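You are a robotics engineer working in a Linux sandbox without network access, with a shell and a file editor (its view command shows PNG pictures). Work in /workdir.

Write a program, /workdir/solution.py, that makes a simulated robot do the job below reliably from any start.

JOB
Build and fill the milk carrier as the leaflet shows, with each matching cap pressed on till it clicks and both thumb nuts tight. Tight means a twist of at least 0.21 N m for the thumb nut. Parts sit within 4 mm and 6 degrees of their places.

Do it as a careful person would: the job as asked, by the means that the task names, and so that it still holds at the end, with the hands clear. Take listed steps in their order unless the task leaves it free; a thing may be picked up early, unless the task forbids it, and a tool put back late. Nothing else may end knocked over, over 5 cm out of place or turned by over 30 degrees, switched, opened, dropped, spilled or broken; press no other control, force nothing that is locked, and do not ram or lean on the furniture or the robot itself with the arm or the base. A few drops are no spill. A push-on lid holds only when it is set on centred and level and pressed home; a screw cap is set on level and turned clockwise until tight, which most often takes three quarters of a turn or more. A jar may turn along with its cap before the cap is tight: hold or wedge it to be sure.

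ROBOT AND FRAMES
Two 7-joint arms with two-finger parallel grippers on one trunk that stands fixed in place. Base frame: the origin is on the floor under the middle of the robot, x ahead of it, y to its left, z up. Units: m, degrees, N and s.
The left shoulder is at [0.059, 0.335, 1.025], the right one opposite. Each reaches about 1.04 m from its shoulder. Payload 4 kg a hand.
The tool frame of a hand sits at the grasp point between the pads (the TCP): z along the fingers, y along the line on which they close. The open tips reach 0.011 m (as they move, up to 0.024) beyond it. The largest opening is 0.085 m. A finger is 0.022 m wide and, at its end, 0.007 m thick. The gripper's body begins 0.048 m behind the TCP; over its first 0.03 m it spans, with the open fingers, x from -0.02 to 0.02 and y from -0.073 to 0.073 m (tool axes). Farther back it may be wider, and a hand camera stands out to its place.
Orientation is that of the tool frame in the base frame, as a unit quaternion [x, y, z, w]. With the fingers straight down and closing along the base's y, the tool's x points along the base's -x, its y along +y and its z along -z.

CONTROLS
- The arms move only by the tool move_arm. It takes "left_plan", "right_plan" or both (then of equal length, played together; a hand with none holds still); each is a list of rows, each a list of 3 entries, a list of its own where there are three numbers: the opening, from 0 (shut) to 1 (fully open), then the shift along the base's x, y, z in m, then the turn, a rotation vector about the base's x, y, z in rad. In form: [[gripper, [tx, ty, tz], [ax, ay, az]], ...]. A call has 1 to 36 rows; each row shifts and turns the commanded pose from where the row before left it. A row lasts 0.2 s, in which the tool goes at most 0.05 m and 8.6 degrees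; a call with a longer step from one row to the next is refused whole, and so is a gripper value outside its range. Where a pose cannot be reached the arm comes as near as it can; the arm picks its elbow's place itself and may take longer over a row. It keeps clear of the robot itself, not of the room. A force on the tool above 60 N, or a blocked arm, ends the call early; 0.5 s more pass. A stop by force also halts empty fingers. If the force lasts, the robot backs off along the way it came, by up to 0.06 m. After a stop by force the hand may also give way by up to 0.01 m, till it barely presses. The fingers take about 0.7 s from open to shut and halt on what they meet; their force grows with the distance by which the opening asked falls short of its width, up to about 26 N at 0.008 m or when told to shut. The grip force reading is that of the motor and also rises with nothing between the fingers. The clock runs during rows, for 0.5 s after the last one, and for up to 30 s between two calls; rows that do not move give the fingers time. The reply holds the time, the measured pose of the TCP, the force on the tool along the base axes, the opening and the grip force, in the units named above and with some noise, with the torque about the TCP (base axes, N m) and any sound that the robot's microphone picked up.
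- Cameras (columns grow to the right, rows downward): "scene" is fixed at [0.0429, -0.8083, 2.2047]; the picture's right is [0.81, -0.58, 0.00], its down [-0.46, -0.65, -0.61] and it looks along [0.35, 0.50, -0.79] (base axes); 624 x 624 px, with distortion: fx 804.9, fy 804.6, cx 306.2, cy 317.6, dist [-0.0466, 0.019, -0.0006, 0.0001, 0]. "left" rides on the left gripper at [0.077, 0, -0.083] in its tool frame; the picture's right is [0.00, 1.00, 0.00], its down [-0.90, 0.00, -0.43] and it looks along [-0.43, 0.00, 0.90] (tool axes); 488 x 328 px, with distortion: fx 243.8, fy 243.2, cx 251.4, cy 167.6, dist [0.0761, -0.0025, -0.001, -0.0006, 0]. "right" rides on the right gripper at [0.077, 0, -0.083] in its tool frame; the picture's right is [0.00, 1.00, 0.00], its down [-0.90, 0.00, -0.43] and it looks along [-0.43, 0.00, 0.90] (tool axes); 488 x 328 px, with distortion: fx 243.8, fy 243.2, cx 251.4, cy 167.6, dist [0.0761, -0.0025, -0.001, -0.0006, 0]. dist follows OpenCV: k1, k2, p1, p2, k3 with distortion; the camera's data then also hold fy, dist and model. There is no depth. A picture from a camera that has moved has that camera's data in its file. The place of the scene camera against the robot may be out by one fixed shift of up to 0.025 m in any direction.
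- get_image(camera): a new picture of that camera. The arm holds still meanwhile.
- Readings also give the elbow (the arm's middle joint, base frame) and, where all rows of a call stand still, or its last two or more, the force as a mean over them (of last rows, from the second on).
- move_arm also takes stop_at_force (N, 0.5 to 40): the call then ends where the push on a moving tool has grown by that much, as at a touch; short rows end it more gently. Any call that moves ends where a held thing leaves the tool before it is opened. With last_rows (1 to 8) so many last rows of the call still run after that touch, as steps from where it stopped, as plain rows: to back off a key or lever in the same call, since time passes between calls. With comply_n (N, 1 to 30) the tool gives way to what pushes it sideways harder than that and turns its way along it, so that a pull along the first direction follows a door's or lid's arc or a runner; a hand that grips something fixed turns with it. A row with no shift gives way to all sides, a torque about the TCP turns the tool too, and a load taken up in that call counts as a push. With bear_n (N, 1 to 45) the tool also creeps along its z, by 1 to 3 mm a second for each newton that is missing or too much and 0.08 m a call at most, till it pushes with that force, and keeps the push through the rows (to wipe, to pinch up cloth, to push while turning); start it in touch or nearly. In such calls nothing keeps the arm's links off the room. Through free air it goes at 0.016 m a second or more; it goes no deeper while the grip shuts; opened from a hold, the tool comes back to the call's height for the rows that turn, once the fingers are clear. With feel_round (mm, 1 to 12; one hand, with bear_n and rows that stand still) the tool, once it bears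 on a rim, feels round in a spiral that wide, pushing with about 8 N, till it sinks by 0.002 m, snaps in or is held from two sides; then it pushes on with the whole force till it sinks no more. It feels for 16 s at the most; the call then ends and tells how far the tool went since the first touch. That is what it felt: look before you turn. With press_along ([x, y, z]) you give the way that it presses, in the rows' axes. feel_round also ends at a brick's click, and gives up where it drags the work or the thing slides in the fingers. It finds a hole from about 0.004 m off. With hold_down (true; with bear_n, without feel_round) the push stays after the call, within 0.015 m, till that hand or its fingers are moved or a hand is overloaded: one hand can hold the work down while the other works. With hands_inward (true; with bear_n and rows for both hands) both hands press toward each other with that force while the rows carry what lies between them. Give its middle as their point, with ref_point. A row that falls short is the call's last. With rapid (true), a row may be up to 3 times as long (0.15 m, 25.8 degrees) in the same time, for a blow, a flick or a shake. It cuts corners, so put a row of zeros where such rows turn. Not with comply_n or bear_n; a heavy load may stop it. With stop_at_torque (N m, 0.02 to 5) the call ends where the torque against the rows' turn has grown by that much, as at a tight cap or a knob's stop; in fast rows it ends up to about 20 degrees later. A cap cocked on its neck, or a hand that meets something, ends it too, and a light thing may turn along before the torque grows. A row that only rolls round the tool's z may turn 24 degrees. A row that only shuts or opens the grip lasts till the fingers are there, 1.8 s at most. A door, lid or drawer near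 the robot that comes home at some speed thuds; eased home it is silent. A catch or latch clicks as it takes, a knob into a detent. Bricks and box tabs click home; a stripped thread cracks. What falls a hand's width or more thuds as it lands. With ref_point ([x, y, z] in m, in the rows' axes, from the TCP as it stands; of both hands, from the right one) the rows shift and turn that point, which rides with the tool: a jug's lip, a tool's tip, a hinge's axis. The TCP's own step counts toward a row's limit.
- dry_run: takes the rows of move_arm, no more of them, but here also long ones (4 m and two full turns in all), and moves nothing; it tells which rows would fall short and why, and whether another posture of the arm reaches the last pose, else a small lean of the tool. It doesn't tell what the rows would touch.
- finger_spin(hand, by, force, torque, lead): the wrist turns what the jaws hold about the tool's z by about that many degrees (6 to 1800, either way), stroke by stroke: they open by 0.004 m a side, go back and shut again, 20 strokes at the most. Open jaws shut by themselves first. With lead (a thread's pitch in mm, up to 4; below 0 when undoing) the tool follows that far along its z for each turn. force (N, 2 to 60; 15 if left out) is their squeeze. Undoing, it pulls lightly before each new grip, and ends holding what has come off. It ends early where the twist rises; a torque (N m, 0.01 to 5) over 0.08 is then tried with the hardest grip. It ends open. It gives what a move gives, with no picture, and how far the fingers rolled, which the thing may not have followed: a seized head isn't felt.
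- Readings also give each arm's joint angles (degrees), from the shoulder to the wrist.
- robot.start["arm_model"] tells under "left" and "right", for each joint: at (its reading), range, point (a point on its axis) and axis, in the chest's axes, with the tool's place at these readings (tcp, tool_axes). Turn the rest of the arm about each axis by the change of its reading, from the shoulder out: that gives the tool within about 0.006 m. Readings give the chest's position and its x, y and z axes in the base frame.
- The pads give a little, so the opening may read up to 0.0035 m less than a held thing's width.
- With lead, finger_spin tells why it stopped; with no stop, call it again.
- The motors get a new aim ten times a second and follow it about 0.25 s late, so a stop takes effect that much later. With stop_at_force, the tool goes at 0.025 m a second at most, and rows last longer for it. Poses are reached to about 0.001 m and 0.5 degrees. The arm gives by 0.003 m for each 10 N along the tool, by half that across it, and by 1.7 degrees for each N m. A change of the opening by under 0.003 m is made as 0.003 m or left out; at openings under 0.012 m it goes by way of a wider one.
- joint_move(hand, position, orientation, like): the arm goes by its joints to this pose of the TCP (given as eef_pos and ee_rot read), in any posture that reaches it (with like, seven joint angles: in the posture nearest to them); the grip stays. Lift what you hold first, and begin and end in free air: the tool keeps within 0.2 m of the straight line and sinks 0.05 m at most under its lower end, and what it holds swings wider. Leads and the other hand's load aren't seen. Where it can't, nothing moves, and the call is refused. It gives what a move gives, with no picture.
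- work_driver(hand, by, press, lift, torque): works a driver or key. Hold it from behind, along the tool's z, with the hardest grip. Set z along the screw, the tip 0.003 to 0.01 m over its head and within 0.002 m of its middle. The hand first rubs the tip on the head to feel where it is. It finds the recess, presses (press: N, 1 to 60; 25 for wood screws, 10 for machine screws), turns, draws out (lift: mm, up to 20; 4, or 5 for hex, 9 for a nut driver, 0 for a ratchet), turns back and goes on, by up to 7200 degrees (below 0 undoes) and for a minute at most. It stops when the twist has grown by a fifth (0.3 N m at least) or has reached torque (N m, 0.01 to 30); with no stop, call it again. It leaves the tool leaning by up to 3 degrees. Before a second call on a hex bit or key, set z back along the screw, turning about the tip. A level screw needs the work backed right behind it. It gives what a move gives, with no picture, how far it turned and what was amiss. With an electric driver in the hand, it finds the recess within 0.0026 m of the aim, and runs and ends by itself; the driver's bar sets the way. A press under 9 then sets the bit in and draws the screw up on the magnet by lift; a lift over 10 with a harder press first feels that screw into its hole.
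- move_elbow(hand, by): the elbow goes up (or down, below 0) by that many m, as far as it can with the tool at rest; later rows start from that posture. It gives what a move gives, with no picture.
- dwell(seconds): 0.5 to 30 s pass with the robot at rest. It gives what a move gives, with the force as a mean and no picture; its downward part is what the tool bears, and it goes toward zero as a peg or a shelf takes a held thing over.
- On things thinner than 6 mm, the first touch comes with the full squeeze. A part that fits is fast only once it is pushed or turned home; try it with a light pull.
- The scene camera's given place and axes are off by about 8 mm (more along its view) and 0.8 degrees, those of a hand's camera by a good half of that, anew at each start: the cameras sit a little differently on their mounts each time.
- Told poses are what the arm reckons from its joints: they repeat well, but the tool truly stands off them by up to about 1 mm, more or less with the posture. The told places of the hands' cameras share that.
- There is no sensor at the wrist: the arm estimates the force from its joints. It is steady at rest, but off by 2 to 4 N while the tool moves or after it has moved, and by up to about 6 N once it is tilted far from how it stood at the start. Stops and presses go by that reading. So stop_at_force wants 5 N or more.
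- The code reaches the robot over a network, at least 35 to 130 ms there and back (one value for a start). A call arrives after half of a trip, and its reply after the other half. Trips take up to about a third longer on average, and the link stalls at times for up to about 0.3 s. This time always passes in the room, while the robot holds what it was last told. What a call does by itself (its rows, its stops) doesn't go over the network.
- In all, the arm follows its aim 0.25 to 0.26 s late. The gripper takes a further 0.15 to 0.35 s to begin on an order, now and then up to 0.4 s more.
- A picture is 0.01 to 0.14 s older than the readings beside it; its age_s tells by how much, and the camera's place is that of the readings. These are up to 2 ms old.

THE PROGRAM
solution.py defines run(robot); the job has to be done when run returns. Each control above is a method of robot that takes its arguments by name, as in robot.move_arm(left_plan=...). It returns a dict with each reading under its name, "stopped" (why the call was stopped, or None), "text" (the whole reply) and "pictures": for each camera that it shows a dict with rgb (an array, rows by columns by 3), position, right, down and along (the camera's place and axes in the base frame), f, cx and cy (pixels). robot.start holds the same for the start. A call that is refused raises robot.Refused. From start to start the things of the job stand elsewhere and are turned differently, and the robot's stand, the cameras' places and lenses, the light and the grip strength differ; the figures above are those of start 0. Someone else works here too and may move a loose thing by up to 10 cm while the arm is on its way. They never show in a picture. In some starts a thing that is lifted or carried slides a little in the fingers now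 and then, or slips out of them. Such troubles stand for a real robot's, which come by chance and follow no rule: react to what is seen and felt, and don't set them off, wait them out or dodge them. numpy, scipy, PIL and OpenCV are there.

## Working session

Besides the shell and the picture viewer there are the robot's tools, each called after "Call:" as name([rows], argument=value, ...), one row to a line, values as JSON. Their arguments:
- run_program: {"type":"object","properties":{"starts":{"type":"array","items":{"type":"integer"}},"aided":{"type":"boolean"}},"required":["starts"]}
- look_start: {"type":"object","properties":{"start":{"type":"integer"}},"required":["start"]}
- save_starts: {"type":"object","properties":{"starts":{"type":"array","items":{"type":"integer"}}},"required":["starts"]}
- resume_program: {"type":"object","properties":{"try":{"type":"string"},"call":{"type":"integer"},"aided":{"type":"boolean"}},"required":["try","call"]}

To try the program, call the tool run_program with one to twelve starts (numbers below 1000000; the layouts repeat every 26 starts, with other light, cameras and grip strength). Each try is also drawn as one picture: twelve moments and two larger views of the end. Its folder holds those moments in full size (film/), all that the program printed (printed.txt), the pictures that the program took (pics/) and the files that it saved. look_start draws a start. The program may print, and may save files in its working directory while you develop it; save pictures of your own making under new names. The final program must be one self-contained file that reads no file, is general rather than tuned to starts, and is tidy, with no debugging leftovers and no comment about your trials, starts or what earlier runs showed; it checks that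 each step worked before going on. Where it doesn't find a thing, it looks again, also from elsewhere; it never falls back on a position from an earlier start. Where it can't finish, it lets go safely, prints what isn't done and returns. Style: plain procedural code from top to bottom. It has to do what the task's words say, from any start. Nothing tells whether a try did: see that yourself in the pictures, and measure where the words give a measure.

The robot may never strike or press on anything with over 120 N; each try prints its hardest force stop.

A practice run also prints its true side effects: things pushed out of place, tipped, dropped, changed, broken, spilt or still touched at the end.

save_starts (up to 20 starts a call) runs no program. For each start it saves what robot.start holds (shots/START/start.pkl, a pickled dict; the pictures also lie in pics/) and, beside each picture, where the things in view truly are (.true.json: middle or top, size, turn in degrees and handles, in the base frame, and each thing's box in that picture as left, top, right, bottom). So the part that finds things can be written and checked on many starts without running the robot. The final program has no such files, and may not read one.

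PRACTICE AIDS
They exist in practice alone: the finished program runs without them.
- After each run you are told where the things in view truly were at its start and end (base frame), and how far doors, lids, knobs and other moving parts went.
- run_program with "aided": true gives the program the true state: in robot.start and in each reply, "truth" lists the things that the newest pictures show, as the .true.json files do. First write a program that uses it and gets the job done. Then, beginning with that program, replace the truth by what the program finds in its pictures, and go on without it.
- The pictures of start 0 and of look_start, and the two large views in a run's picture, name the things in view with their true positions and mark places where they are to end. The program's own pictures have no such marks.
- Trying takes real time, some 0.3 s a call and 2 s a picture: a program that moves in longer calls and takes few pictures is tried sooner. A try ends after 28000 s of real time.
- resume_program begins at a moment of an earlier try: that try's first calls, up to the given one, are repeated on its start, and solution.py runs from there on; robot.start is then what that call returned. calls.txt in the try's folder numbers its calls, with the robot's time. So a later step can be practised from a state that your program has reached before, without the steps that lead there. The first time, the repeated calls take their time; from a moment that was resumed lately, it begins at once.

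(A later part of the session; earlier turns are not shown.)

```bash
cd /workdir; wc -l src/*.py; cat src/a_base.py src/b_models.py
```

```text
  282 src/a_base.py
  198 src/b_models.py
  298 src/c_vision.py
  194 src/d_plan.py
  208 src/e_look.py
  330 src/f_handle.py
  184 src/g_build.py
 1694 total
"""Build the milk carrier, fill it, cap the bottles and screw the handle on.

Things are modelled as boxes and edges. Colours find them, their edges give their exact
places, and every move is checked against the boxes before it is made.
Lengths are in metres and angles in radians. A "frame" is a 4 x 4 pose. A "pose" of a hand is
(x, y, z, twist, lean about x, lean about y), where twist is the heading of its camera side.
"""
import itertools

import cv2
import numpy as np
from scipy.optimize import least_squares
from scipy.spatial.transform import Rotation

DEG = np.pi / 180
TABLE = 0.74
SIDES = ("left", "right")
DOWN = np.diag([1.0, -1.0, -1.0])
UP = np.array([0, 0, 1.0, 0, 0, 0])
NOTHING = np.zeros((0, 4, 4))
WIDEST = 0.085
WRIST, UPPER_ARM, FOREARM = 0.3097, 0.4208, 0.3143
CAMERA_AT = np.array([0.077, 0.0, -0.083])
CAMERA_AXES = np.array([[0, 1, 0], [-0.9027, 0, -0.4303], [-0.4303, 0, 0.9027]]).T

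STATE = {}   # the robot and its last reply
HANDS = {}   # for each hand: shoulder, aim, opening, camera mount and what it holds
THINGS = {}  # for each thing found: its kind and its frame


class Trouble(Exception):
    """A step could not be done."""


class Dropped(Trouble):
    """The named thing has left the fingers."""


# ---------------------------------------------------------------- geometry

def frame(x=0.0, y=0.0, z=0.0, yaw=0.0, tilt=(0.0, 0.0)):
    result = np.eye(4)
    result[:3, :3] = cv2.Rodrigues(np.array([0.0, 0.0, yaw]))[0] @ cv2.Rodrigues(np.array([*tilt, 0.0], float))[0]
    result[:3, 3] = x, y, z
    return result


def placed(where, points):
    return np.asarray(points) @ where[:3, :3].T + where[:3, 3]


def yaw_of(where):
    return np.arctan2(where[1, 0], where[0, 0])


def wrapped(angle, period=2 * np.pi):
    return (angle + period / 2) % period - period / 2


def unit(vectors):
    return vectors / (np.linalg.norm(vectors, axis=-1, keepdims=True) + 1e-12)


def box(x0, x1, y0, y1, z0, z1):
    """A box as a matrix whose columns are its three half axes and its middle."""
    result = np.diag([abs(x1 - x0) / 2, abs(y1 - y0) / 2, abs(z1 - z0) / 2, 1.0])
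    result[:3, 3] = (x0 + x1) / 2, (y0 + y1) / 2, (z0 + z1) / 2
    return result


def beam(start, end, across):
    """A box from start to end with the half axis `across` and a third one of across[3]."""
    result = np.eye(4)
    along = (np.array(end) - start) / 2
    result[:3] = np.column_stack([along, across[:3], unit(np.cross(along, across[:3])) * across[3], along + start])
    return result


def cylinder(radius, z0, z1):
    return [frame(yaw=k * 45 * DEG) @ box(-0.96 * radius, 0.96 * radius, -0.4 * radius, 0.4 * radius, z0, z1)
            for k in range(4)]


def gaps(moving, fixed, far=0.03):
    """For each set of boxes in `moving`, its least distance from the `fixed` boxes, up to `far`."""
    result = np.full(len(moving), far)
    if not len(fixed):
        return result
    apart = np.abs(moving[:, :, None, :3, 3] - fixed[:, :3, 3])
    apart -= np.abs(moving[:, :, None, :3, :3]).sum(-1) + np.abs(fixed[:, :3, :3]).sum(-1)
    k, i, j = np.nonzero(apart.max(-1) < far)
    a, b = moving[k, i, :3], fixed[j, :3]
    rows_a, rows_b = a[:, :, :3].transpose(0, 2, 1), b[:, :, :3].transpose(0, 2, 1)
    crossed = np.cross(unit(rows_a)[:, :, None], unit(rows_b)[:, None]).reshape(-1, 9, 3)
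    axes = unit(np.concatenate([rows_a, rows_b, crossed + 1e-9], 1))
    gap = np.abs(axes @ (a - b)[:, :, 3:])[..., 0] - np.abs(axes @ a[:, :, :3]).sum(2) - np.abs(axes @ b[:, :, :3]).sum(2)
    np.minimum.at(result, k, gap.max(1))
    return result


def hidden(eye, points, boxes, slack=0.0015):
    """Which points a box hides from the eye."""
    if not len(boxes):
        return np.zeros(len(points), bool)
    inverse = np.linalg.inv(boxes)
    start = inverse[:, :3, :3] @ eye + inverse[:, :3, 3]
    step = np.einsum("bij,pj->pbi", inverse[:, :3, :3], points - eye) + 1e-12
    near, far = (-np.sign(step) - start) / step, (np.sign(step) - start) / step
    through = np.minimum(far.min(2), 1) - np.maximum(near.max(2), 0)
    return through.max(1) * np.linalg.norm(points - eye, axis=1) > slack


# ---------------------------------------------------------------- the hands

def tip_of(opening):
    """How far the finger tips reach beyond the TCP."""
    return np.sqrt(0.0602 ** 2 - (opening / 2 - 0.0047) ** 2) - 0.0358


def hand_boxes(opening):
    tip, half, swing = tip_of(opening), opening / 2, 0.8 * (1 - opening / WIDEST) - 0.119
    boxes = [box(-0.02, 0.02, -0.045, 0.045, -0.08, -0.048), box(-0.0375, 0.0375, -0.044, 0.044, -0.14, -0.075),
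             box(-0.056, -0.03, -0.025, 0.025, -0.118, -0.08), box(0.03, 0.1, -0.016, 0.016, -0.118, -0.08),
             box(-0.047, 0.083, -0.047, 0.047, -0.175, -0.133), box(-0.046, 0.046, -0.046, 0.046, -0.36, -0.175)]
    for s in (-1, 1):
        knuckle = np.array([0, s * (0.0306 + 0.0317 * np.cos(swing)), -0.083 + 0.0317 * np.sin(swing)])
        boxes += [box(-0.011, 0.011, s * half, s * (half + 0.008), tip - 0.038, tip),
                  box(-0.009, 0.009, s * half, s * (half + 0.0145), tip - 0.038, tip - 0.008),
                  box(-0.0195, 0.0195, s * (half + 0.001), s * (half + 0.031), tip - 0.06, tip - 0.038),
                  beam([0, s * (half + 0.025), tip - 0.048], knuckle, [0.0195, 0, 0, 0.0075]),
                  box(-0.0195, 0.0195, s * 0.03, knuckle[1] + s * 0.0075, -0.095, knuckle[2] + 0.007)]
    return np.array(boxes)


def frames_of(poses):
    poses = np.atleast_2d(poses)
    result = np.tile(np.eye(4), (len(poses), 1, 1))
    turn = Rotation.from_rotvec(poses[:, 3:4] * [0, 0, 1]) * Rotation.from_rotvec(poses[:, [4, 5, 5]] * [1, 1, 0])
    result[:, :3, :3] = turn.as_matrix() @ DOWN
    result[:, :3, 3] = poses[:, :3]
    return result


def frame_of(pose):
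    return frames_of(pose)[0]


def azimuth(side, point):
    away = np.asarray(point)[..., :2] - HANDS[side]["shoulder"][:2]
    return np.arctan2(away[..., 1], away[..., 0])


def poses_of(side, frames, twist_near=None):
    """The poses for tool frames, with the twist that keeps the last joint nearest to its middle."""
    frames = np.reshape(frames, (-1, 4, 4))
    turn = Rotation.from_matrix(frames[:, :3, :3] @ DOWN)
    near = azimuth(side, frames[:, :3, 3] - WRIST * frames[:, :3, 2]) if twist_near is None else twist_near
    twist = near + wrapped(2 * np.arctan2(*turn.as_quat().T[2:]) - near)
    lean = (Rotation.from_rotvec(-twist[:, None] * [0, 0, 1]) * turn).as_rotvec()
    return np.column_stack([frames[:, :3, 3], twist, lean[:, :2]])


def pose_of(side, where, twist_near=None):
    return poses_of(side, where, twist_near)[0]


def limits(side, poses):
    """With the elbow on top, the margins of the wrist's distance from the shoulder, of its bend and of its roll."""
    poses = np.atleast_2d(poses)
    frames = frames_of(poses)
    across, along = frames[:, :3, 0], frames[:, :3, 2]
    wrist = frames[:, :3, 3] - WRIST * along
    line = wrist - HANDS[side]["shoulder"]
    distance = np.linalg.norm(line, axis=1)
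    line = unit(line)
    cosine = np.clip((distance ** 2 + FOREARM ** 2 - UPPER_ARM ** 2) / (2 * distance * FOREARM), -1, 1)[:, None]
    forearm = cosine * line - np.sqrt(1 - cosine ** 2) * unit([0, 0, 1] - line * line[:, 2:])
    bend = np.arccos(np.clip((forearm * along).sum(1), -1, 1))
    rough = poses[:, 3] - azimuth(side, wrist)
    roll = rough + wrapped(np.arctan2((np.cross(across, forearm) * along).sum(1), (across * forearm).sum(1)) - rough)
    return np.array([0.727 - distance, distance - 0.35, 0.2 * (113 * DEG - bend), 0.2 * (bend - 18 * DEG), 0.2 * (167 * DEG - np.abs(roll))])


def reach(side, poses):
    """How far inside the arm's easy reach the poses lie; below zero they lie outside it."""
    return limits(side, poses).min(0)


def between(poses, step=0.045, turn=8 * DEG):
    """The poses after the first one, with as many put between them as the steps need."""
    result = []
    for a, b in zip(poses[:-1], poses[1:]):
        count = int(max(1, np.ceil(np.linalg.norm((b - a)[:3]) / step - 1e-6), np.ceil(np.linalg.norm((b - a)[3:]) / turn - 1e-6)))
        while count > 1 and turned(np.linspace(a, b, count + 1)).max() > turn:
            count += 1
        result.extend(np.linspace(a, b, count + 1)[1:])
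    return np.array(result)


def turns(poses):
    axes = frames_of(poses)[:, :3, :3]
    return Rotation.from_matrix(axes[1:] @ axes[:-1].transpose(0, 2, 1)).as_rotvec()


def turned(poses):
    return np.linalg.norm(turns(poses), axis=1)


def tool(side):
    """The tool frame as the arm last read it."""
    reply = STATE["reply"]
    result = np.eye(4)
    result[:3, :3] = Rotation.from_quat(reply[side + "_ee_rot"]).as_matrix()
    result[:3, 3] = reply[side + "_eef_pos"]
    return result


def reading(side, name):
    return np.array(STATE["reply"][side + "_" + name], float)


def read_pose(side):
    roll = HANDS[side]["roll sign"] * reading(side, "joint angles")[6] * DEG
    where = tool(side)
    return pose_of(side, where, azimuth(side, where[:3, 3] - WRIST * where[:3, 2]) + roll)


def begin(robot):
    STATE.clear()
    THINGS.clear()
    STATE.update(robot=robot, reply=robot.start)
    chest = np.array(robot.start["chest axes"], float)
    for side in SIDES:
        model = robot.start["arm_model"][side]
        HANDS[side] = {"shoulder": robot.start["chest position"] + np.array(model["point"][1]) @ chest,
                       "roll sign": -np.sign(np.dot(model["axis"][6], model["tool_axes"][2])),
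                       "opening": WIDEST, "mount": np.zeros(6), "holds": None, "grip": np.eye(4)}
        HANDS[side]["aim"] = read_pose(side)
        HANDS[side]["home"] = HANDS[side]["aim"].copy()


def rows_for(side, path):
    """The arm takes rows to four decimals, so they are rounded in such a way that the errors don't add up."""
    grip = float(np.clip(HANDS[side]["opening"] / WIDEST, 0, 1))
    sums = np.hstack([path[:, :3], np.cumsum(np.vstack([np.zeros(3), turns(path)]), axis=0)])
    return [[grip, row[:3], row[3:]] for row in np.diff(sums.round(4), axis=0).round(4).tolist()]


def take_reply(reply):
    STATE["reply"] = reply
    for side, hand in HANDS.items():
        if hand["holds"]:
            THINGS[hand["holds"]]["at"] = tool(side) @ hand["grip"]
    return reply


def play(paths, **options):
    """Lead each hand along its path of poses. Returns why the arms were stopped, or None."""
    plans = {side: rows_for(side, path) for side, path in paths.items()}
    for first in range(0, max(map(len, plans.values())), 36):
        stopped = take_reply(STATE["robot"].move_arm(**{side + "_plan": rows[first:first + 36] for side, rows in plans.items()}, **options))["stopped"]
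        if stopped:
            break
    for side, path in paths.items():
        error = pose_of(side, tool(side), path[-1, 3]) - path[-1]
        if not stopped and "bear_n" not in options and (np.abs(error).max() > 0.04 or np.linalg.norm(error[:3]) > 0.007):
            stopped = "fell short"
        if stopped and "row's line" in stopped:
            line = np.vstack([path[0], between(path, 0.0002, 0.2 * DEG)])
            HANDS[side]["aim"] = line[np.argmin(np.linalg.norm((line - path[-1] - error) * [1, 1, 1, 0.03, 0.03, 0.03], axis=1))]
        else:
            HANDS[side]["aim"] = read_pose(side) if stopped or "bear_n" in options else path[-1]
    return stopped


def move(side, *poses, step=0.045, turn=8 * DEG, rest=0, opening=None, **options):
    """Go through the poses in straight lines and rest for some rows. Returns why the arm was stopped, or None."""
    hand = HANDS[side]
    if opening is not None:
        hand["opening"] = opening
    path = np.array([hand["aim"], *between([hand["aim"], *poses], step, turn)])
    return play({side: np.concatenate([path, np.tile(path[-1], (rest if poses else max(rest, 1), 1))])}, **options)

# ---------------------------------------------------------------- the things

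# Each colour is a range of log(red / green), log(green / blue) and log brightness, against the table's grey.
COLOURS = {"grey": (-0.07, 0.07, -0.09, 0.09, -1.0, 0.55), "white": (-0.13, 0.12, -0.2, 0.15, 0.08, 9),
           "wood": (0.1, 0.36, 0.2, 0.5, -0.9, 9), "brown": (0.18, 0.45, 0.05, 0.3, -1.2, 0.3),
           "red": (0.42, 9, -0.15, 0.42, -1.6, 9), "green": (-9, -0.2, 0.12, 9, -1.2, 9),
           "olive": (-0.3, -0.03, 0.1, 0.5, -1.3, 0.5), "blue": (-9, -0.22, -9, -0.1, -1.2, 9),
           "yellow": (-0.1, 0.42, 0.55, 9, -0.6, 9), "cream": (-0.15, 0.3, 0.25, 9, 0.35, 9),
           "dark": (-9, 9, -9, 9, -9, -0.35)}


def colours(*names):
    return sum(2 ** list(COLOURS).index(name) for name in names)


def circle(radius, x=0.0, y=0.0, count=24):
    angles = np.arange(count) * 2 * np.pi / count
    return np.column_stack([x + radius * np.cos(angles), y + radius * np.sin(angles)])


def oblong(half_x, half_y, x=0.0, y=0.0, corner=0.0):
    cut = [(half_x, half_y - corner), (half_x - corner, half_y)] if corner else [(half_x, half_y)]
    half = np.array(cut + [(-a, b) for a, b in cut[::-1]])
    return np.vstack([half, -half]) + [x, y]


def prism(outline, low, high, upright=False, ends=(0, 1), sides=True, spacing=0.004, shortest=0.0):
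    """Points on the edges of a prism over a counter-clockwise outline; an upright one lies in the x-z plane.

    Each row holds the point, the edge's direction, the normals of its two faces and their widths.
    """
    outline = np.column_stack([outline, np.zeros(len(outline))])
    steps = np.roll(outline, -1, 0) - outline
    lengths, up = np.linalg.norm(steps, axis=1), np.array([0, 0, 1.0])
    normals = np.cross(unit(steps), up)
    lines = []
    for i, start in enumerate(outline):
        if lengths[i] > shortest:
            lines += [(start + up * (low, high)[end], steps[i], up * (2 * end - 1), normals[i],
                       np.ptp(outline @ normals[i]), high - low) for end in ends]
        if sides:
            lines.append((start + up * low, up * (high - low), normals[i - 1], normals[i], lengths[i - 1], lengths[i]))
    rows = []
    for start, step, first, second, *widths in lines:
        count = max(1, int(np.linalg.norm(step) / spacing))
        rows += [[*(start + step * (k + 0.5) / count), *unit(step), *first, *second, *widths] for k in range(count)]
    rows = np.array(rows)
    if upright:
        rows[:, :12] = (rows[:, :12].reshape(-1, 4, 3)[:, :, [0, 2, 1]] * [1, -1, 1]).reshape(-1, 12)
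    return rows


def ring(radius, height, count=12):
    return prism(circle(radius, count=count), height - 0.005, height, ends=(1,), sides=False)


def probes(*groups):
    """Points with the colours expected there, from (colours, points in plan, height).

    Colours below zero are ones that must not be there. Each group counts alike. The first point is the key one.
    On round things, x points to the camera.
    """
    return np.array([[x, y, z, tint, 1 / len(plan) / len(groups)] for tint, plan, z in groups for x, y in plan])


def kind(boxes, edges, samples=None, height=TABLE, symmetry=0):
    """`symmetry` is the turn after which the thing looks the same, 0 for round things."""
    edges = np.vstack(edges)
    return {"boxes": np.array(boxes), "edges": edges, "probes": samples, "height": height, "symmetry": symmetry,
            "radius": np.linalg.norm(edges[:, :2], axis=1).max()}


def cross_edges(places, y0, y1, z, count):
    """Short edges across a board at these places on each side of its middle, closely sampled so that they weigh against its long ones."""
    return np.array([[s * x, y, z, 0, 1, 0, 0, 0, 1, 0, 0, -1, 1, 1]
                     for x in places for s in (-1, 1) for y in np.linspace(y0 + 0.0015, y1 - 0.0015, count)])


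def board(length, thickness, height, slots=()):
    return kind([box(-length / 2, length / 2, -thickness / 2, thickness / 2, 0, height)],
                [prism(oblong(length / 2, thickness / 2), 0, height),
                 cross_edges([length / 2, *slots], -thickness / 2, thickness / 2, height, 9)], symmetry=np.pi)


def end_board():
    boxes = [box(-0.083, 0.083, -0.005, 0.005, 0, 0.079), box(-0.0242, 0.0242, -0.005, 0.005, 0.079, 0.16)]
    half = [(0.083, 0), (0.083, 0.079), (0.0242, 0.166)]
    edges = [prism(half + [(-x, z) for x, z in half[::-1]], -0.005, 0.005, True)]
    edges[0] = edges[0][(edges[0][:, 2] < 0.162) | (np.abs(edges[0][:, 0]) > 0.011)]
    for s in (-1, 1):
        boxes += [beam([s * 0.0623, 0, 0.065], [s * 0.0038, 0, 0.152], [0, 0.005, 0, 0.025]),
                  box(s * 0.01, s * 0.0242, -0.005, 0.005, 0.16, 0.166), box(s * 0.0285, s * 0.0515, -0.005, 0.005, -0.012, 0),
                  box(s * 0.0075, s * 0.063, 0.005, 0.011, 0, 0.071), box(s * 0.075, s * 0.083, 0.005, 0.011, 0, 0.071)]
        edges.append(prism(oblong(0.0277, 0.003, s * 0.0353, 0.008), 0, 0.071, ends=(1,), sides=False, shortest=0.01))
    edges += [cross_edges([x], -0.005, 0.005, z, 7) for x, z in ((0.01, 0.1603), (0.0101, 0.1633), (0.0242, 0.165), (0.083, 0.0783))]
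    edges += [cross_edges([0.0831], -0.005, 0.011, 0.0005, 9), cross_edges([0.008, 0.063, 0.0757, 0.0815], 0.006, 0.011, 0.071, 4)]
    return kind(boxes, edges, symmetry=2 * np.pi)


def disc(radius, height, tint, hole=0.0):
    edges = [prism(circle(radius), 0, height)] + ([prism(circle(hole, count=8)[::-1], 0, height, ends=(1,), sides=False)] if hole else [])
    return kind(cylinder(radius, 0, height), edges,
                probes((tint, circle(0.65 * radius, count=8), height), (GREY, circle(radius + 0.016, count=12), 0.007)))


def pad_strips():
    """The light strips on the sides of the shut pads, with x toward the wrist and z toward the camera."""
    edges = np.vstack([prism(oblong(0.017, 0.0025, -0.0037, s * 0.00323), 0, 0.011, ends=(1,), sides=False, spacing=0.0015) for s in (-1, 1)])
    edges[:, 9:] = 0, 0, -1, 1, 1
    return kind([box(-0.024, 0.01, -0.005, 0.005, 0, 0.001)], [edges], symmetry=np.pi)


GREY, WHITE, WOOD, BLUE, PAINT = colours("grey"), colours("white"), colours("wood"), colours("blue"), colours("red", "green")
MORTISES = [(x, y) for x in (-0.04, 0.04) for y in (-0.091, 0.091)]
ROD, ROD_TOP = 0.108, 0.193
SHEET, PADS = frame(tilt=(0, 30 * DEG)), frame(tilt=(0, 90 * DEG))
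KINDS = {
    "floor": kind([box(-0.088, 0.088, -0.124, 0.124, -0.016, 0)]
                  + [box(-0.003, 0.003, y - 0.003, y + 0.003, 0, ROD_TOP) for y in (-ROD, ROD)],
                  [prism(oblong(0.088, 0.124, corner=0.01), -0.016, 0, ends=(1,), sides=False, shortest=0.02, spacing=0.005)]
                  + [prism(oblong(0.0125, 0.0056, *at)[::-1], -0.016, 0, ends=(1,), sides=False) for at in MORTISES],
                  probes((WOOD, np.vstack([[0, 0], oblong(0.078, 0.114, corner=0.05), oblong(0.078, 0.114)]), 0),
                         (-WOOD, oblong(0.1, 0.136, corner=0.05), -0.008), (colours("dark"), MORTISES, 0)),
                  TABLE + 0.016, np.pi),
    "rack": kind([box(-0.1, 0.1, -0.089, 0.182, 0, 0.02)],
                 [prism(oblong(0.1, 0.1355, y=0.0465), 0, 0.02, ends=(1,), sides=False, spacing=0.006)],
                 probes((colours("wood", "brown"), [(0, 0)] + [(x, y) for x in (-0.02, 0.02) for y in (0.11, 0.158)], 0.06),
                        (colours("olive"), [(x, y) for x in (0, -0.07, 0.07) for y in (0.036, 0.07)], 0.07),
                        (WOOD, [(x, y) for x in (-0.092, 0.092) for y in (-0.08, -0.04, 0.02, 0.06)], 0.02),
                        (GREY, [(x, y) for x in (-0.118, 0.118) for y in (-0.07, 0, 0.06)] + [(-0.06, -0.1), (0.06, -0.1)], 0.01)),
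                 symmetry=2 * np.pi),
    "table": kind([box(-0.4, 0.8, 0, 0.2, 0, 1.0), box(0, 0.8, -1.2, 0, -0.05, 0)],
                  [prism([(0, 0), (0, -0.8), (0.001, -0.001), (0.5, 0)], -0.001, 0, ends=(1,), sides=False, spacing=0.012)],
                  probes((GREY, [(0.025, -0.025), (0.15, -0.025), (0.3, -0.025), (0.45, -0.025)], 0),
                         (GREY, [(0.015, -0.1 * k) for k in range(1, 9)], 0),
                         (-GREY, [(0.1 * k, 0.012) for k in range(5)], 0),
                         (-GREY, [(-0.015, -0.1 * k) for k in range(1, 9)], 0)), symmetry=2 * np.pi),
    "leaflet": kind([SHEET @ box(0, 0.004, -0.21, 0.21, 0, 0.3)],
                    [prism([(0, 0.21), (0, -0.21), (0.001, -0.21), (0.001, 0.21)], 0, 0.001, ends=(1,), sides=False, shortest=0.1, spacing=0.008)],
                    probes((WHITE, [(0.007, 0.05 * k) for k in (0, -4, -3, -2, -1, 1, 2, 3, 4)], 0.012),
                           (GREY, [(-0.012, 0.05 * k) for k in range(-4, 5)], 0),
                           (WHITE, [(0.03, -0.203), (0.03, 0.203)], 0.052), (GREY, [(0.02, -0.225), (0.02, 0.225)], 0.035)),
                    symmetry=2 * np.pi),
    "pads": pad_strips(),
    "end board": end_board(),
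    "long divider": board(0.171, 0.012, 0.06, (0.013, 0.023)),
    "side board": board(0.171, 0.008, 0.07),
    "short divider": board(0.128, 0.006, 0.06),
    "block": kind([box(-0.026, 0.026, -0.0115, 0.0115, 0, 0.098), box(-0.006, 0.006, -0.006, 0.006, 0.098, 0.104)],
                  [prism(circle(0.004, count=16) + np.repeat(oblong(0.0228, 0.0087), 4, 0), 0.001, 0.099, ends=()),
                   prism(oblong(0.0267, 0.0126, corner=0.003), 0.001, 0.099, sides=False, spacing=0.002, shortest=0.01), ring(0.0085, 0.104, 20)],
                  probes((BLUE, np.vstack([[0, 0], oblong(0.02, 0.007)]), 0.04), (BLUE, oblong(0.02, 0.007), 0.099), (WHITE, [(0, 0)], 0.104),
                         (-BLUE, oblong(0.036, 0.022, corner=0.015), 0.11)), symmetry=np.pi),
    "bottle": kind(cylinder(0.027, 0, 0.1) + cylinder(0.022, 0.1, 0.116) + cylinder(0.0165, 0.116, 0.14),
                   [ring(0.0166, 0.1396, 36), prism(circle(0.0271), 0.043, 0.084, spacing=0.006), prism(circle(0.0268), 0.001, 0.04, ends=(0,), sides=False)],
                   probes((PAINT, [(0.026, 0), (0.023, -0.013), (0.023, 0.013)], 0.052), (PAINT, [(0.026, 0), (0.017, -0.019), (0.017, 0.019)], 0.075),
                          (-PAINT, [(0.027, 0)], 0.015), (-PAINT, [(0.025, 0), (0, -0.034), (0, 0.034)], 0.1),
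                          (WHITE | GREY, circle(0.012, count=6), 0.14), (WHITE, circle(0.012, count=6), 0.14))),
    "cap": disc(0.02, 0.016, PAINT),
    "nut": disc(0.014, 0.016, colours("yellow", "cream"), 0.0035),
    "bar": kind([box(-0.12, 0.12, -0.0085, 0.0085, 0, 0.016)],
                [prism(oblong(0.12, 0.0085), 0, 0.016)]
                + [prism(circle(0.004, x, count=8)[::-1], 0, 0.016, ends=(1,), sides=False) for x in (-ROD, ROD)],
                probes((colours("brown"), [(0.023 * k, 0) for k in (0, -5, -4, -3, -2, -1, 1, 2, 3, 4, 5)], 0.014),
                       (GREY, [(x, y) for x in (-0.09, 0, 0.09) for y in (-0.022, 0.022)], 0.008),
                       (GREY, [(-0.132, 0), (0.132, 0)], 0.008)), symmetry=np.pi),
}
# The boards in the rack: name, kind and the place of each one's foot.
RACK = [("short divider 1", "short divider", -0.068, 0.005), ("short divider 2", "short divider", -0.036, 0.005),
        ("long divider", "long divider", 0.0, 0.005), ("side board 1", "side board", 0.036, 0.005),
        ("side board 2", "side board", 0.07, 0.005), ("end board 1", "end board", 0.11, 0.018), ("end board 2", "end board", 0.158, 0.018)]
PLAIN = ("long divider", "side board", "short divider", "bar")
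LOOSE = {"block": 2, "bottle": 4, "bar": 1, "cap": 4, "nut": 2}


def add_thing(name, of_kind, where, on=None):
    THINGS[name] = {"kind": of_kind, "at": where, "on": on}


def members(name):
    """A thing and the parts that it carries, as the rack and the floor do."""
    return [name] + [part for part, thing in THINGS.items() if thing["on"] == name]


def set_frame(name, where):
    shift = where @ np.linalg.inv(THINGS[name]["at"])
    for part in members(name):
        THINGS[part]["at"] = shift @ THINGS[part]["at"]


def model_of(name):
    return KINDS[THINGS[name]["kind"]]


def boxes_of(names):
    return np.concatenate([NOTHING] + [THINGS[name]["at"] @ model_of(name)["boxes"] for name in names])
```

```bash
cd /workdir; cat src/c_vision.py
```

```text
# ---------------------------------------------------------------- seeing

def make_view(camera, picture):
    view = {"camera": camera, "image": picture["rgb"].astype(np.float32), "told": np.eye(4), "hand": NOTHING,
            "lens": (picture["f"], picture["fy"], picture["cx"], picture["cy"], *picture["dist"])}
    view["told"][:3] = np.column_stack([picture[key] for key in ("right", "down", "along", "position")])
    if camera in SIDES:
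        view["tool"] = tool(camera)
        view["tool"][:3, :3] = view["told"][:3, :3] @ CAMERA_AXES.T
        view["told"][:3, 3] = placed(view["tool"], CAMERA_AT)
        view["hand"] = view["tool"] @ hand_boxes(float(np.clip(reading(camera, "opening"), 0, WIDEST)))[6:]
    return view


def snap(camera):
    view = make_view(camera, STATE["robot"].get_image(camera=camera)["pictures"][camera])
    if camera in SIDES and HANDS[camera]["holds"]:
        THINGS[HANDS[camera]["holds"]]["at"] = view["tool"] @ HANDS[camera]["grip"]
    return view


def moved(where, twist):
    """The frame shifted and turned in its own axes."""
    step = np.eye(4)
    step[:3, :3], step[:3, 3] = cv2.Rodrigues(np.array(twist[3:], float))[0], twist[:3]
    return where @ step


def eye_of(view):
    return moved(view["told"], HANDS[view["camera"]]["mount"]) if view["camera"] in SIDES else view["told"]


def project(view, points, eye=None):
    """The pixels of points, and whether they lie in the picture."""
    eye = eye_of(view) if eye is None else eye
    local = (points - eye[:3, 3]) @ eye[:3, :3]
    fx, fy, cx, cy, k1, k2, p1, p2, k3 = view["lens"]
    x, y = local[..., 0] / np.maximum(local[..., 2], 0.005), local[..., 1] / np.maximum(local[..., 2], 0.005)
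    r = np.minimum(x * x + y * y, 3.0)
    scale = 1 + r * (k1 + r * (k2 + r * k3))
    u = fx * (x * scale + 2 * p1 * x * y + p2 * (r + 2 * x * x)) + cx
    v = fy * (y * scale + 2 * p2 * x * y + p1 * (r + 2 * y * y)) + cy
    (rows, columns), rim = view["image"].shape[:2], view.get("rim", 3)
    return np.stack([u, v], -1), (local[..., 2] > 0.02) & (u > rim) & (u < columns - 1 - rim) & (v > rim) & (v < rows - 1 - rim)


def tints(view):
    logs = np.log(cv2.GaussianBlur(view["image"], (0, 0), 0.8) + 4)
    return np.dstack([logs[..., 0] - logs[..., 1], logs[..., 1] - logs[..., 2], logs[..., 1]])


def table_grey(views):
    """The most common nearly neutral tint of middling brightness."""
    samples = np.vstack([tints(view)[::3, ::3].reshape(-1, 3) for view in views])
    samples = samples[(np.abs(samples - [0.02, 0.06, 4.65]) < [0.16, 0.16, 0.55]).all(1)]
    grey = np.median(samples, axis=0)
    for width in (0.08, 0.05, 0.04):
        grey = np.median(samples[(np.abs(samples - grey)[:, :2] < width).all(1)], axis=0)
    return grey


def colour_map(view):
    """For each pixel, one bit for each colour that it may have."""
    if "colours" not in view:
        tint = tints(view) - STATE.get(view["camera"] + " grey", table_grey([view]))
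        view["colours"] = sum(2 ** bit * (cv2.inRange(tint, np.array(span[::2], float), np.array(span[1::2], float)) > 0)
                              for bit, span in enumerate(COLOURS.values()))
    return view["colours"]


def cover_map(view, names):
    """For each pixel, the height of the tallest known thing or finger that it shows."""
    cover = np.zeros(view["image"].shape[:2], np.float32)
    boxes = np.concatenate([boxes_of(names), view["hand"]])
    corners = (boxes[:, None, :3] @ np.array(list(itertools.product((-1, 1), (-1, 1), (-1, 1), (1,))))[..., None])[..., 0]
    pixels, tops = np.clip(project(view, corners)[0], -2000, 2000), corners[..., 2].max(1)
    for i in np.argsort(tops):
        cv2.fillConvexPoly(cover, cv2.convexHull(pixels[i].round().astype(np.int32)), float(tops[i]))
    return cv2.dilate(cover, np.ones((5, 5), np.uint8))


def movables(but=()):
    return [name for name in THINGS if name not in ("table", "leaflet", *but)]


def probe(views, covers, samples, spots, is_round):
    """For a thing at each of the spots (x, y, z, yaw): in how many views each sample has its colour, and in how many it shows."""
    wanted = samples[:, 3].round().astype(int)
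    hits, shown = np.zeros((2, len(spots), len(samples)))
    for view, cover in zip(views, covers):
        away = view["told"][:2, 3] - spots[:, :2]
        turn = np.exp(1j * (np.arctan2(away[:, 1:], away[:, :1]) if is_round else spots[:, 3:])) * (samples[:, 0] + 1j * samples[:, 1])
        points = spots[:, None, :3] + np.stack([turn.real, turn.imag, 0 * turn.real + samples[:, 2]], -1)
        pixels, inside = project(view, points)
        u, v = np.where(inside[..., None], pixels + 0.5, 0).astype(int).transpose(2, 0, 1)
        inside &= cover[v, u] < points[..., 2] + 0.001
        hits += inside & ((colour_map(view)[v, u] & np.abs(wanted) > 0) == (wanted > 0))
        shown += inside
    return hits, shown


def candidates(of_kind, views, middle, radius, step=0.005, yaws=None):
    """Frames within the radius at which the colours fit this kind of thing, best first, with their scores."""
    model, covers = KINDS[of_kind], [cover_map(view, movables()) for view in views]
    samples, is_round = model["probes"], not model["symmetry"]
    if yaws is None:
        yaws = np.arange(0, model["symmetry"] or 0.1, min(1.5 * step / model["radius"], 20 * DEG))
    grid = np.mgrid[-radius:radius:step, -radius:radius:step].reshape(2, -1).T
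    grid = grid[np.linalg.norm(grid, axis=1) < radius] + middle[:2]
    grid = np.column_stack([grid, np.full(len(grid), model["height"]), np.full(len(grid), yaws[len(yaws) // 2])])
    hits, shown = probe(views, covers, samples[:1], grid, is_round)
    grid = grid[(hits[:, 0] > 0.3 * shown[:, 0]) | (of_kind == "table")]
    spots, scores = [], []
    for yaw in yaws:
        spots.append(np.column_stack([grid[:, :3], np.full(len(grid), yaw)]))
        hits, shown = probe(views, covers, samples, spots[-1], is_round)
        scores.append(((hits + 0.1) / (shown + 0.2)) @ samples[:, 4])
    spots, scores = np.vstack(spots), np.concatenate(scores)
    while len(spots) and scores.max() > 0.55:
        best = np.argmax(scores)
        yield frame(*spots[best]), scores[best]
        keep = np.linalg.norm((spots - spots[best])[:, :2], axis=1) > 0.025
        spots, scores = spots[keep], scores[keep]


def trace(view, name, span):
    """The points on a thing's edges that the view shows, their pixels and normals, and the contrast along each normal."""
    edges, where, eye = model_of(name)["edges"], THINGS[name]["at"], eye_of(view)
    points = placed(where, edges[:, :3])
    along, first, second = (edges[:, 3:12].reshape(-1, 3, 3) @ where[:3, :3].T).transpose(1, 0, 2)
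    sight = eye[:3, 3] - points
    distance = np.linalg.norm(sight, axis=1)
    widths = np.column_stack([(first * sight).sum(1), (second * sight).sum(1)]) * edges[:, 12:] * view["lens"][0] / distance[:, None] ** 2
    outline = widths[:, 0] * widths[:, 1] < 0
    crease = (widths.min(1) > 2) & ((first * second).sum(1) < 0.87)
    pixels, inside = project(view, points)
    tangent = project(view, points + 0.001 * along)[0] - pixels
    keep = np.flatnonzero(inside & (outline | crease) & (np.linalg.norm(tangent, axis=1) > 0.3e-3 * view["lens"][0] / distance))
    if len(keep):
        keep = keep[~hidden(eye[:3, 3], points[keep], np.concatenate([boxes_of(movables([name])), view["hand"]]))]
    if len(keep):
        keep = keep[~hidden(eye[:3, 3], points[keep], boxes_of([name]), 0.006)]
    if not len(keep):
        return None
    pixels, tangent = pixels[keep], unit(tangent[keep])
    normal = tangent[:, ::-1] * [-1, 1]
    half = int(4 * (np.clip(1.5 * span * view["lens"][0] / distance[keep].min(), 0, 45) + 4))
    line = pixels[:, None] + normal[:, None] * (np.arange(-half - 3, half + 4) / 4)[:, None]
    profile = sum(cv2.remap(view["image"], *(line + k * tangent[:, None]).astype(np.float32).transpose(2, 0, 1), cv2.INTER_CUBIC,
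                            borderMode=cv2.BORDER_REPLICATE) for k in (-1, 0, 1)) / 3
    contrast = np.linalg.norm(profile[:, 6:] - profile[:, :-6], axis=2)
    level = cv2.blur(profile.mean(2), (25, 1))[:, 3:-3]
    return {"view": view, "points": edges[keep, :3], "pixels": pixels, "normal": normal, "contrast": contrast / (level + 30)}


def trace_all(views, name, span):
    """The traces of a thing and of the boards that it carries, with their points in its own frame."""
    traces = []
    for view, part in itertools.product(views, members(name)):
        seen = trace(view, part, span) if part == name or THINGS[part]["kind"] not in LOOSE else None
        if seen:
            traces.append(dict(seen, points=placed(np.linalg.inv(THINGS[name]["at"]) @ THINGS[part]["at"], seen["points"])))
    return traces


def shifts(seen, where, eye=None):
    """How far along their normals the traced points lie, in pixels, with the thing at another frame."""
    return ((project(seen["view"], placed(where, seen["points"]), eye)[0] - seen["pixels"]) * seen["normal"]).sum(1)


def peaks(seen, near, width):
    """The place of the best edge within `width` pixels of `near` on each normal, and its weight."""
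    contrast = seen["contrast"]
    half, rows = contrast.shape[1] // 2, np.arange(len(contrast))
    away = (np.arange(-half + 1, half) / 4 - near[:, None]) / width
    top = (contrast[:, 1:-1] >= contrast[:, 2:]) & (contrast[:, 1:-1] > contrast[:, :-2]) & (np.abs(away) < 1)
    merit = top * contrast[:, 1:-1] * (1 - 0.7 * away ** 2)
    index = np.argmax(merit, axis=1) + 1
    before, peak, after = contrast[rows, index - 1], contrast[rows, index], contrast[rows, index + 1]
    place = (index - half + 0.5 * (before - after) / np.minimum(before - 2 * peak + after, -1e-9)) / 4
    weight = (merit.max(1) > 0) * np.clip((peak - 0.04) / 0.15, 0, 1)
    return np.where(weight > 0, place, near), weight


def edge_match(view, frames, points, normals, weights):
    """For each frame, how well the points lie on edges that run across their normals: near 1 on clear edges and 0 off them."""
    if "tensor" not in view:
        image = cv2.GaussianBlur(cv2.resize(view["image"], None, fx=3, fy=3, interpolation=cv2.INTER_CUBIC), (0, 0), 2)
        dy, dx = np.gradient(image, 1 / 3, axis=(0, 1))
        tensor = np.dstack([(dx * dx).sum(2), 2 * (dx * dy).sum(2), (dy * dy).sum(2)])
        usual = cv2.GaussianBlur(tensor[..., 0] + tensor[..., 2], (0, 0), 8) + (0.02 * (image.mean(2) + 30)) ** 2
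        view["tensor"] = tensor / (2.5 * usual[..., None])
    pixels, inside = project(view, points @ frames[:, :3, :3].transpose(0, 2, 1) + frames[:, None, :3, 3])
    u, v = np.moveaxis(np.where(inside[..., None], 3 * pixels + 1.5, 0).astype(int), -1, 0)
    match = np.minimum((view["tensor"][v, u] * (normals[:, [0, 0, 1]] * normals[:, [0, 1, 1]])).sum(-1), 1.2)
    return (inside * match) @ weights / np.maximum(inside @ weights, 0.7 * weights.sum())


def on_table(name):
    """The ways in which a thing can move on the table, each scaled to move its edges by about one unit."""
    model = model_of(name)
    return np.diag([1, 1, 0, 0, 0, 1 / model["radius"]])[[0, 1, 5] if model["symmetry"] else [0, 1]]


def align(name, views, span, ways=None, stiffness=None):
    """Move a thing's model onto its edges in the views, by up to `span` in each of the ways.

    Returns the share of its edge points that lie on edges and the uncertainty of each way.
    """
    ways = on_table(name) if ways is None else ways
    stiffness = np.full(len(ways), 0.3 / span) if stiffness is None else stiffness
    start, total = THINGS[name]["at"], np.zeros(len(ways))
    for coarse in (True, False):
        traces = trace_all(views, name, span if coarse else 0.001)
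        if not traces:
            return 0.0, np.full(len(ways), span)
        slopes = [np.column_stack([shifts(seen, moved(start, (total + 1e-4 * way) @ ways)) for way in np.eye(len(ways))]) / 1e-4 for seen in traces]
        slope, step = np.vstack(slopes), np.zeros(len(ways))
        if coarse:
            count = min(len(ways), 3)
            steps = int(np.clip(span * np.percentile(np.abs(slope[:, :count]).max(1), 80), 2, 11))
            grid = np.array(list(itertools.product(np.linspace(-span, span, 2 * steps + 1), repeat=count)), np.float32)
            merit = np.zeros(len(grid))
            for seen, part in zip(traces, slopes):
                few = slice(None, None, 1 + len(slope) // 500)
                contrast = np.tanh(seen["contrast"][few] / 0.25)
                index = np.clip(4 * grid @ part[few, :count].T.astype(np.float32) + contrast.shape[1] / 2, 0, contrast.shape[1] - 1)
                merit += contrast[np.arange(len(contrast)), index.astype(int)].sum(1)
            step[:count] = grid[np.argmax(merit * (1 - 0.03 * (grid ** 2).sum(1) / span ** 2))]
        for width in (2.5, 2.0) if coarse else (1.5, 1.5):
            place, weight = np.hstack([peaks(seen, part @ step, width) for seen, part in zip(traces, slopes)])
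            for _ in range(4):
                trust = weight / (1 + ((place - slope @ step) / (0.3 * width)) ** 2)
                normal = slope.T @ (slope * trust[:, None]) + np.diag(stiffness ** 2)
                step = np.linalg.solve(normal, slope.T @ (trust * place) - stiffness ** 2 * total)
        total = total + step
        set_frame(name, moved(start, total @ ways))
    share = np.mean((weight > 0.3) * (np.abs(place - slope @ step) < 0.8)) * min(1, len(place) / 12)
    return share, 0.5 * np.sqrt(np.diag(np.linalg.inv(normal)))


def search(of_kind, count, views, middle, radius, span=0.006, least=1.15, **grid):
    """The frames of up to `count` new things of a kind within the radius, whose colours and edges both fit."""
    tried = []
    for where, score in itertools.islice(candidates(of_kind, views, middle, radius, **grid), 2 * count + 4):
        add_thing("trial", of_kind, where)
        share = align("trial", views, span)[0]
        tried.append((score + share, THINGS.pop("trial")["at"]))
    taken, found = boxes_of(movables() if of_kind in LOOSE else []), []
    for merit, where in sorted(tried, key=lambda trial: -trial[0]):
        boxes = where @ KINDS[of_kind]["boxes"]
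        if merit > least and len(found) < count and gaps(boxes[None], taken)[0] > -0.006:
            found.append(where)
            taken = np.concatenate([taken, boxes])
    return found


def paint_of(name, views):
    """Whether a bottle's label or a cap is red or green; None if the views don't show it."""
    spot = np.array([[*THINGS[name]["at"][:3, 3], 0]])
    samples = model_of(name)["probes"]
    samples = samples[samples[:, 3] == PAINT]
    covers = [cover_map(view, movables([name])) for view in views]
    red, green = (probe(views, covers, samples * [1, 1, 1, colours(paint) / PAINT, 1], spot, True)[0].sum() for paint in ("red", "green"))
    return "red" if red > 2 * green + 1 else "green" if green > 2 * red + 1 else None


def calibrate(views):
    """Fit the mounts of the hands' cameras to the edges of the floor and of the shut pads."""
    blends = []
    for side in SIDES:
        own = [view for view in views if view["camera"] == side]
        blends += [dict(view, image=np.mean([each["image"] for each in own], axis=0), hand=NOTHING) for view in own[:1]]
    for floor_span, pad_span in ((0.016, None), (0.002, 0.012), (0.002, 0.002), (0.001, 0.001)):
        floor, found = THINGS["floor"]["at"], []
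        for view in views:
            if align("floor", [view], floor_span)[0] > 0.4:
                found.append((None, trace(view, "floor", 0.001)))
            THINGS["floor"]["at"] = floor
        for view in blends if pad_span else ():
            add_thing("pads", "pads", view["tool"] @ PADS)
            align("pads", [view], pad_span, np.eye(6)[:2])
            found.append((view["tool"] @ PADS, trace(view, "pads", 0.001)))
            del THINGS["pads"]
        found = [(where, seen, *peaks(seen, np.zeros(len(seen["points"])), 1.5)) for where, seen in found if seen]

        def misfit(values):
            at, mount = moved(floor, values[12:] @ on_table("floor")), dict(zip(SIDES, values[:12].reshape(2, 6)))
            errors = [(shifts(seen, at if where is None else where, moved(seen["view"]["told"], mount[seen["view"]["camera"]])) - place) * weight
                      for where, seen, place, weight in found]
            return np.concatenate(errors + [values * ([100, 100, 100, 50, 50, 50] * 2 + [10] * 3)])

        values = np.concatenate([HANDS[side]["mount"] for side in SIDES] + [np.zeros(3)])
        values = least_squares(misfit, values, loss="soft_l1", f_scale=0.3, x_scale=1e-3, max_nfev=25).x
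        THINGS["floor"]["at"] = moved(floor, values[12:] @ on_table("floor"))
        for side, mount in zip(SIDES, values[:12].reshape(2, 6)):
            HANDS[side]["mount"] = mount
```

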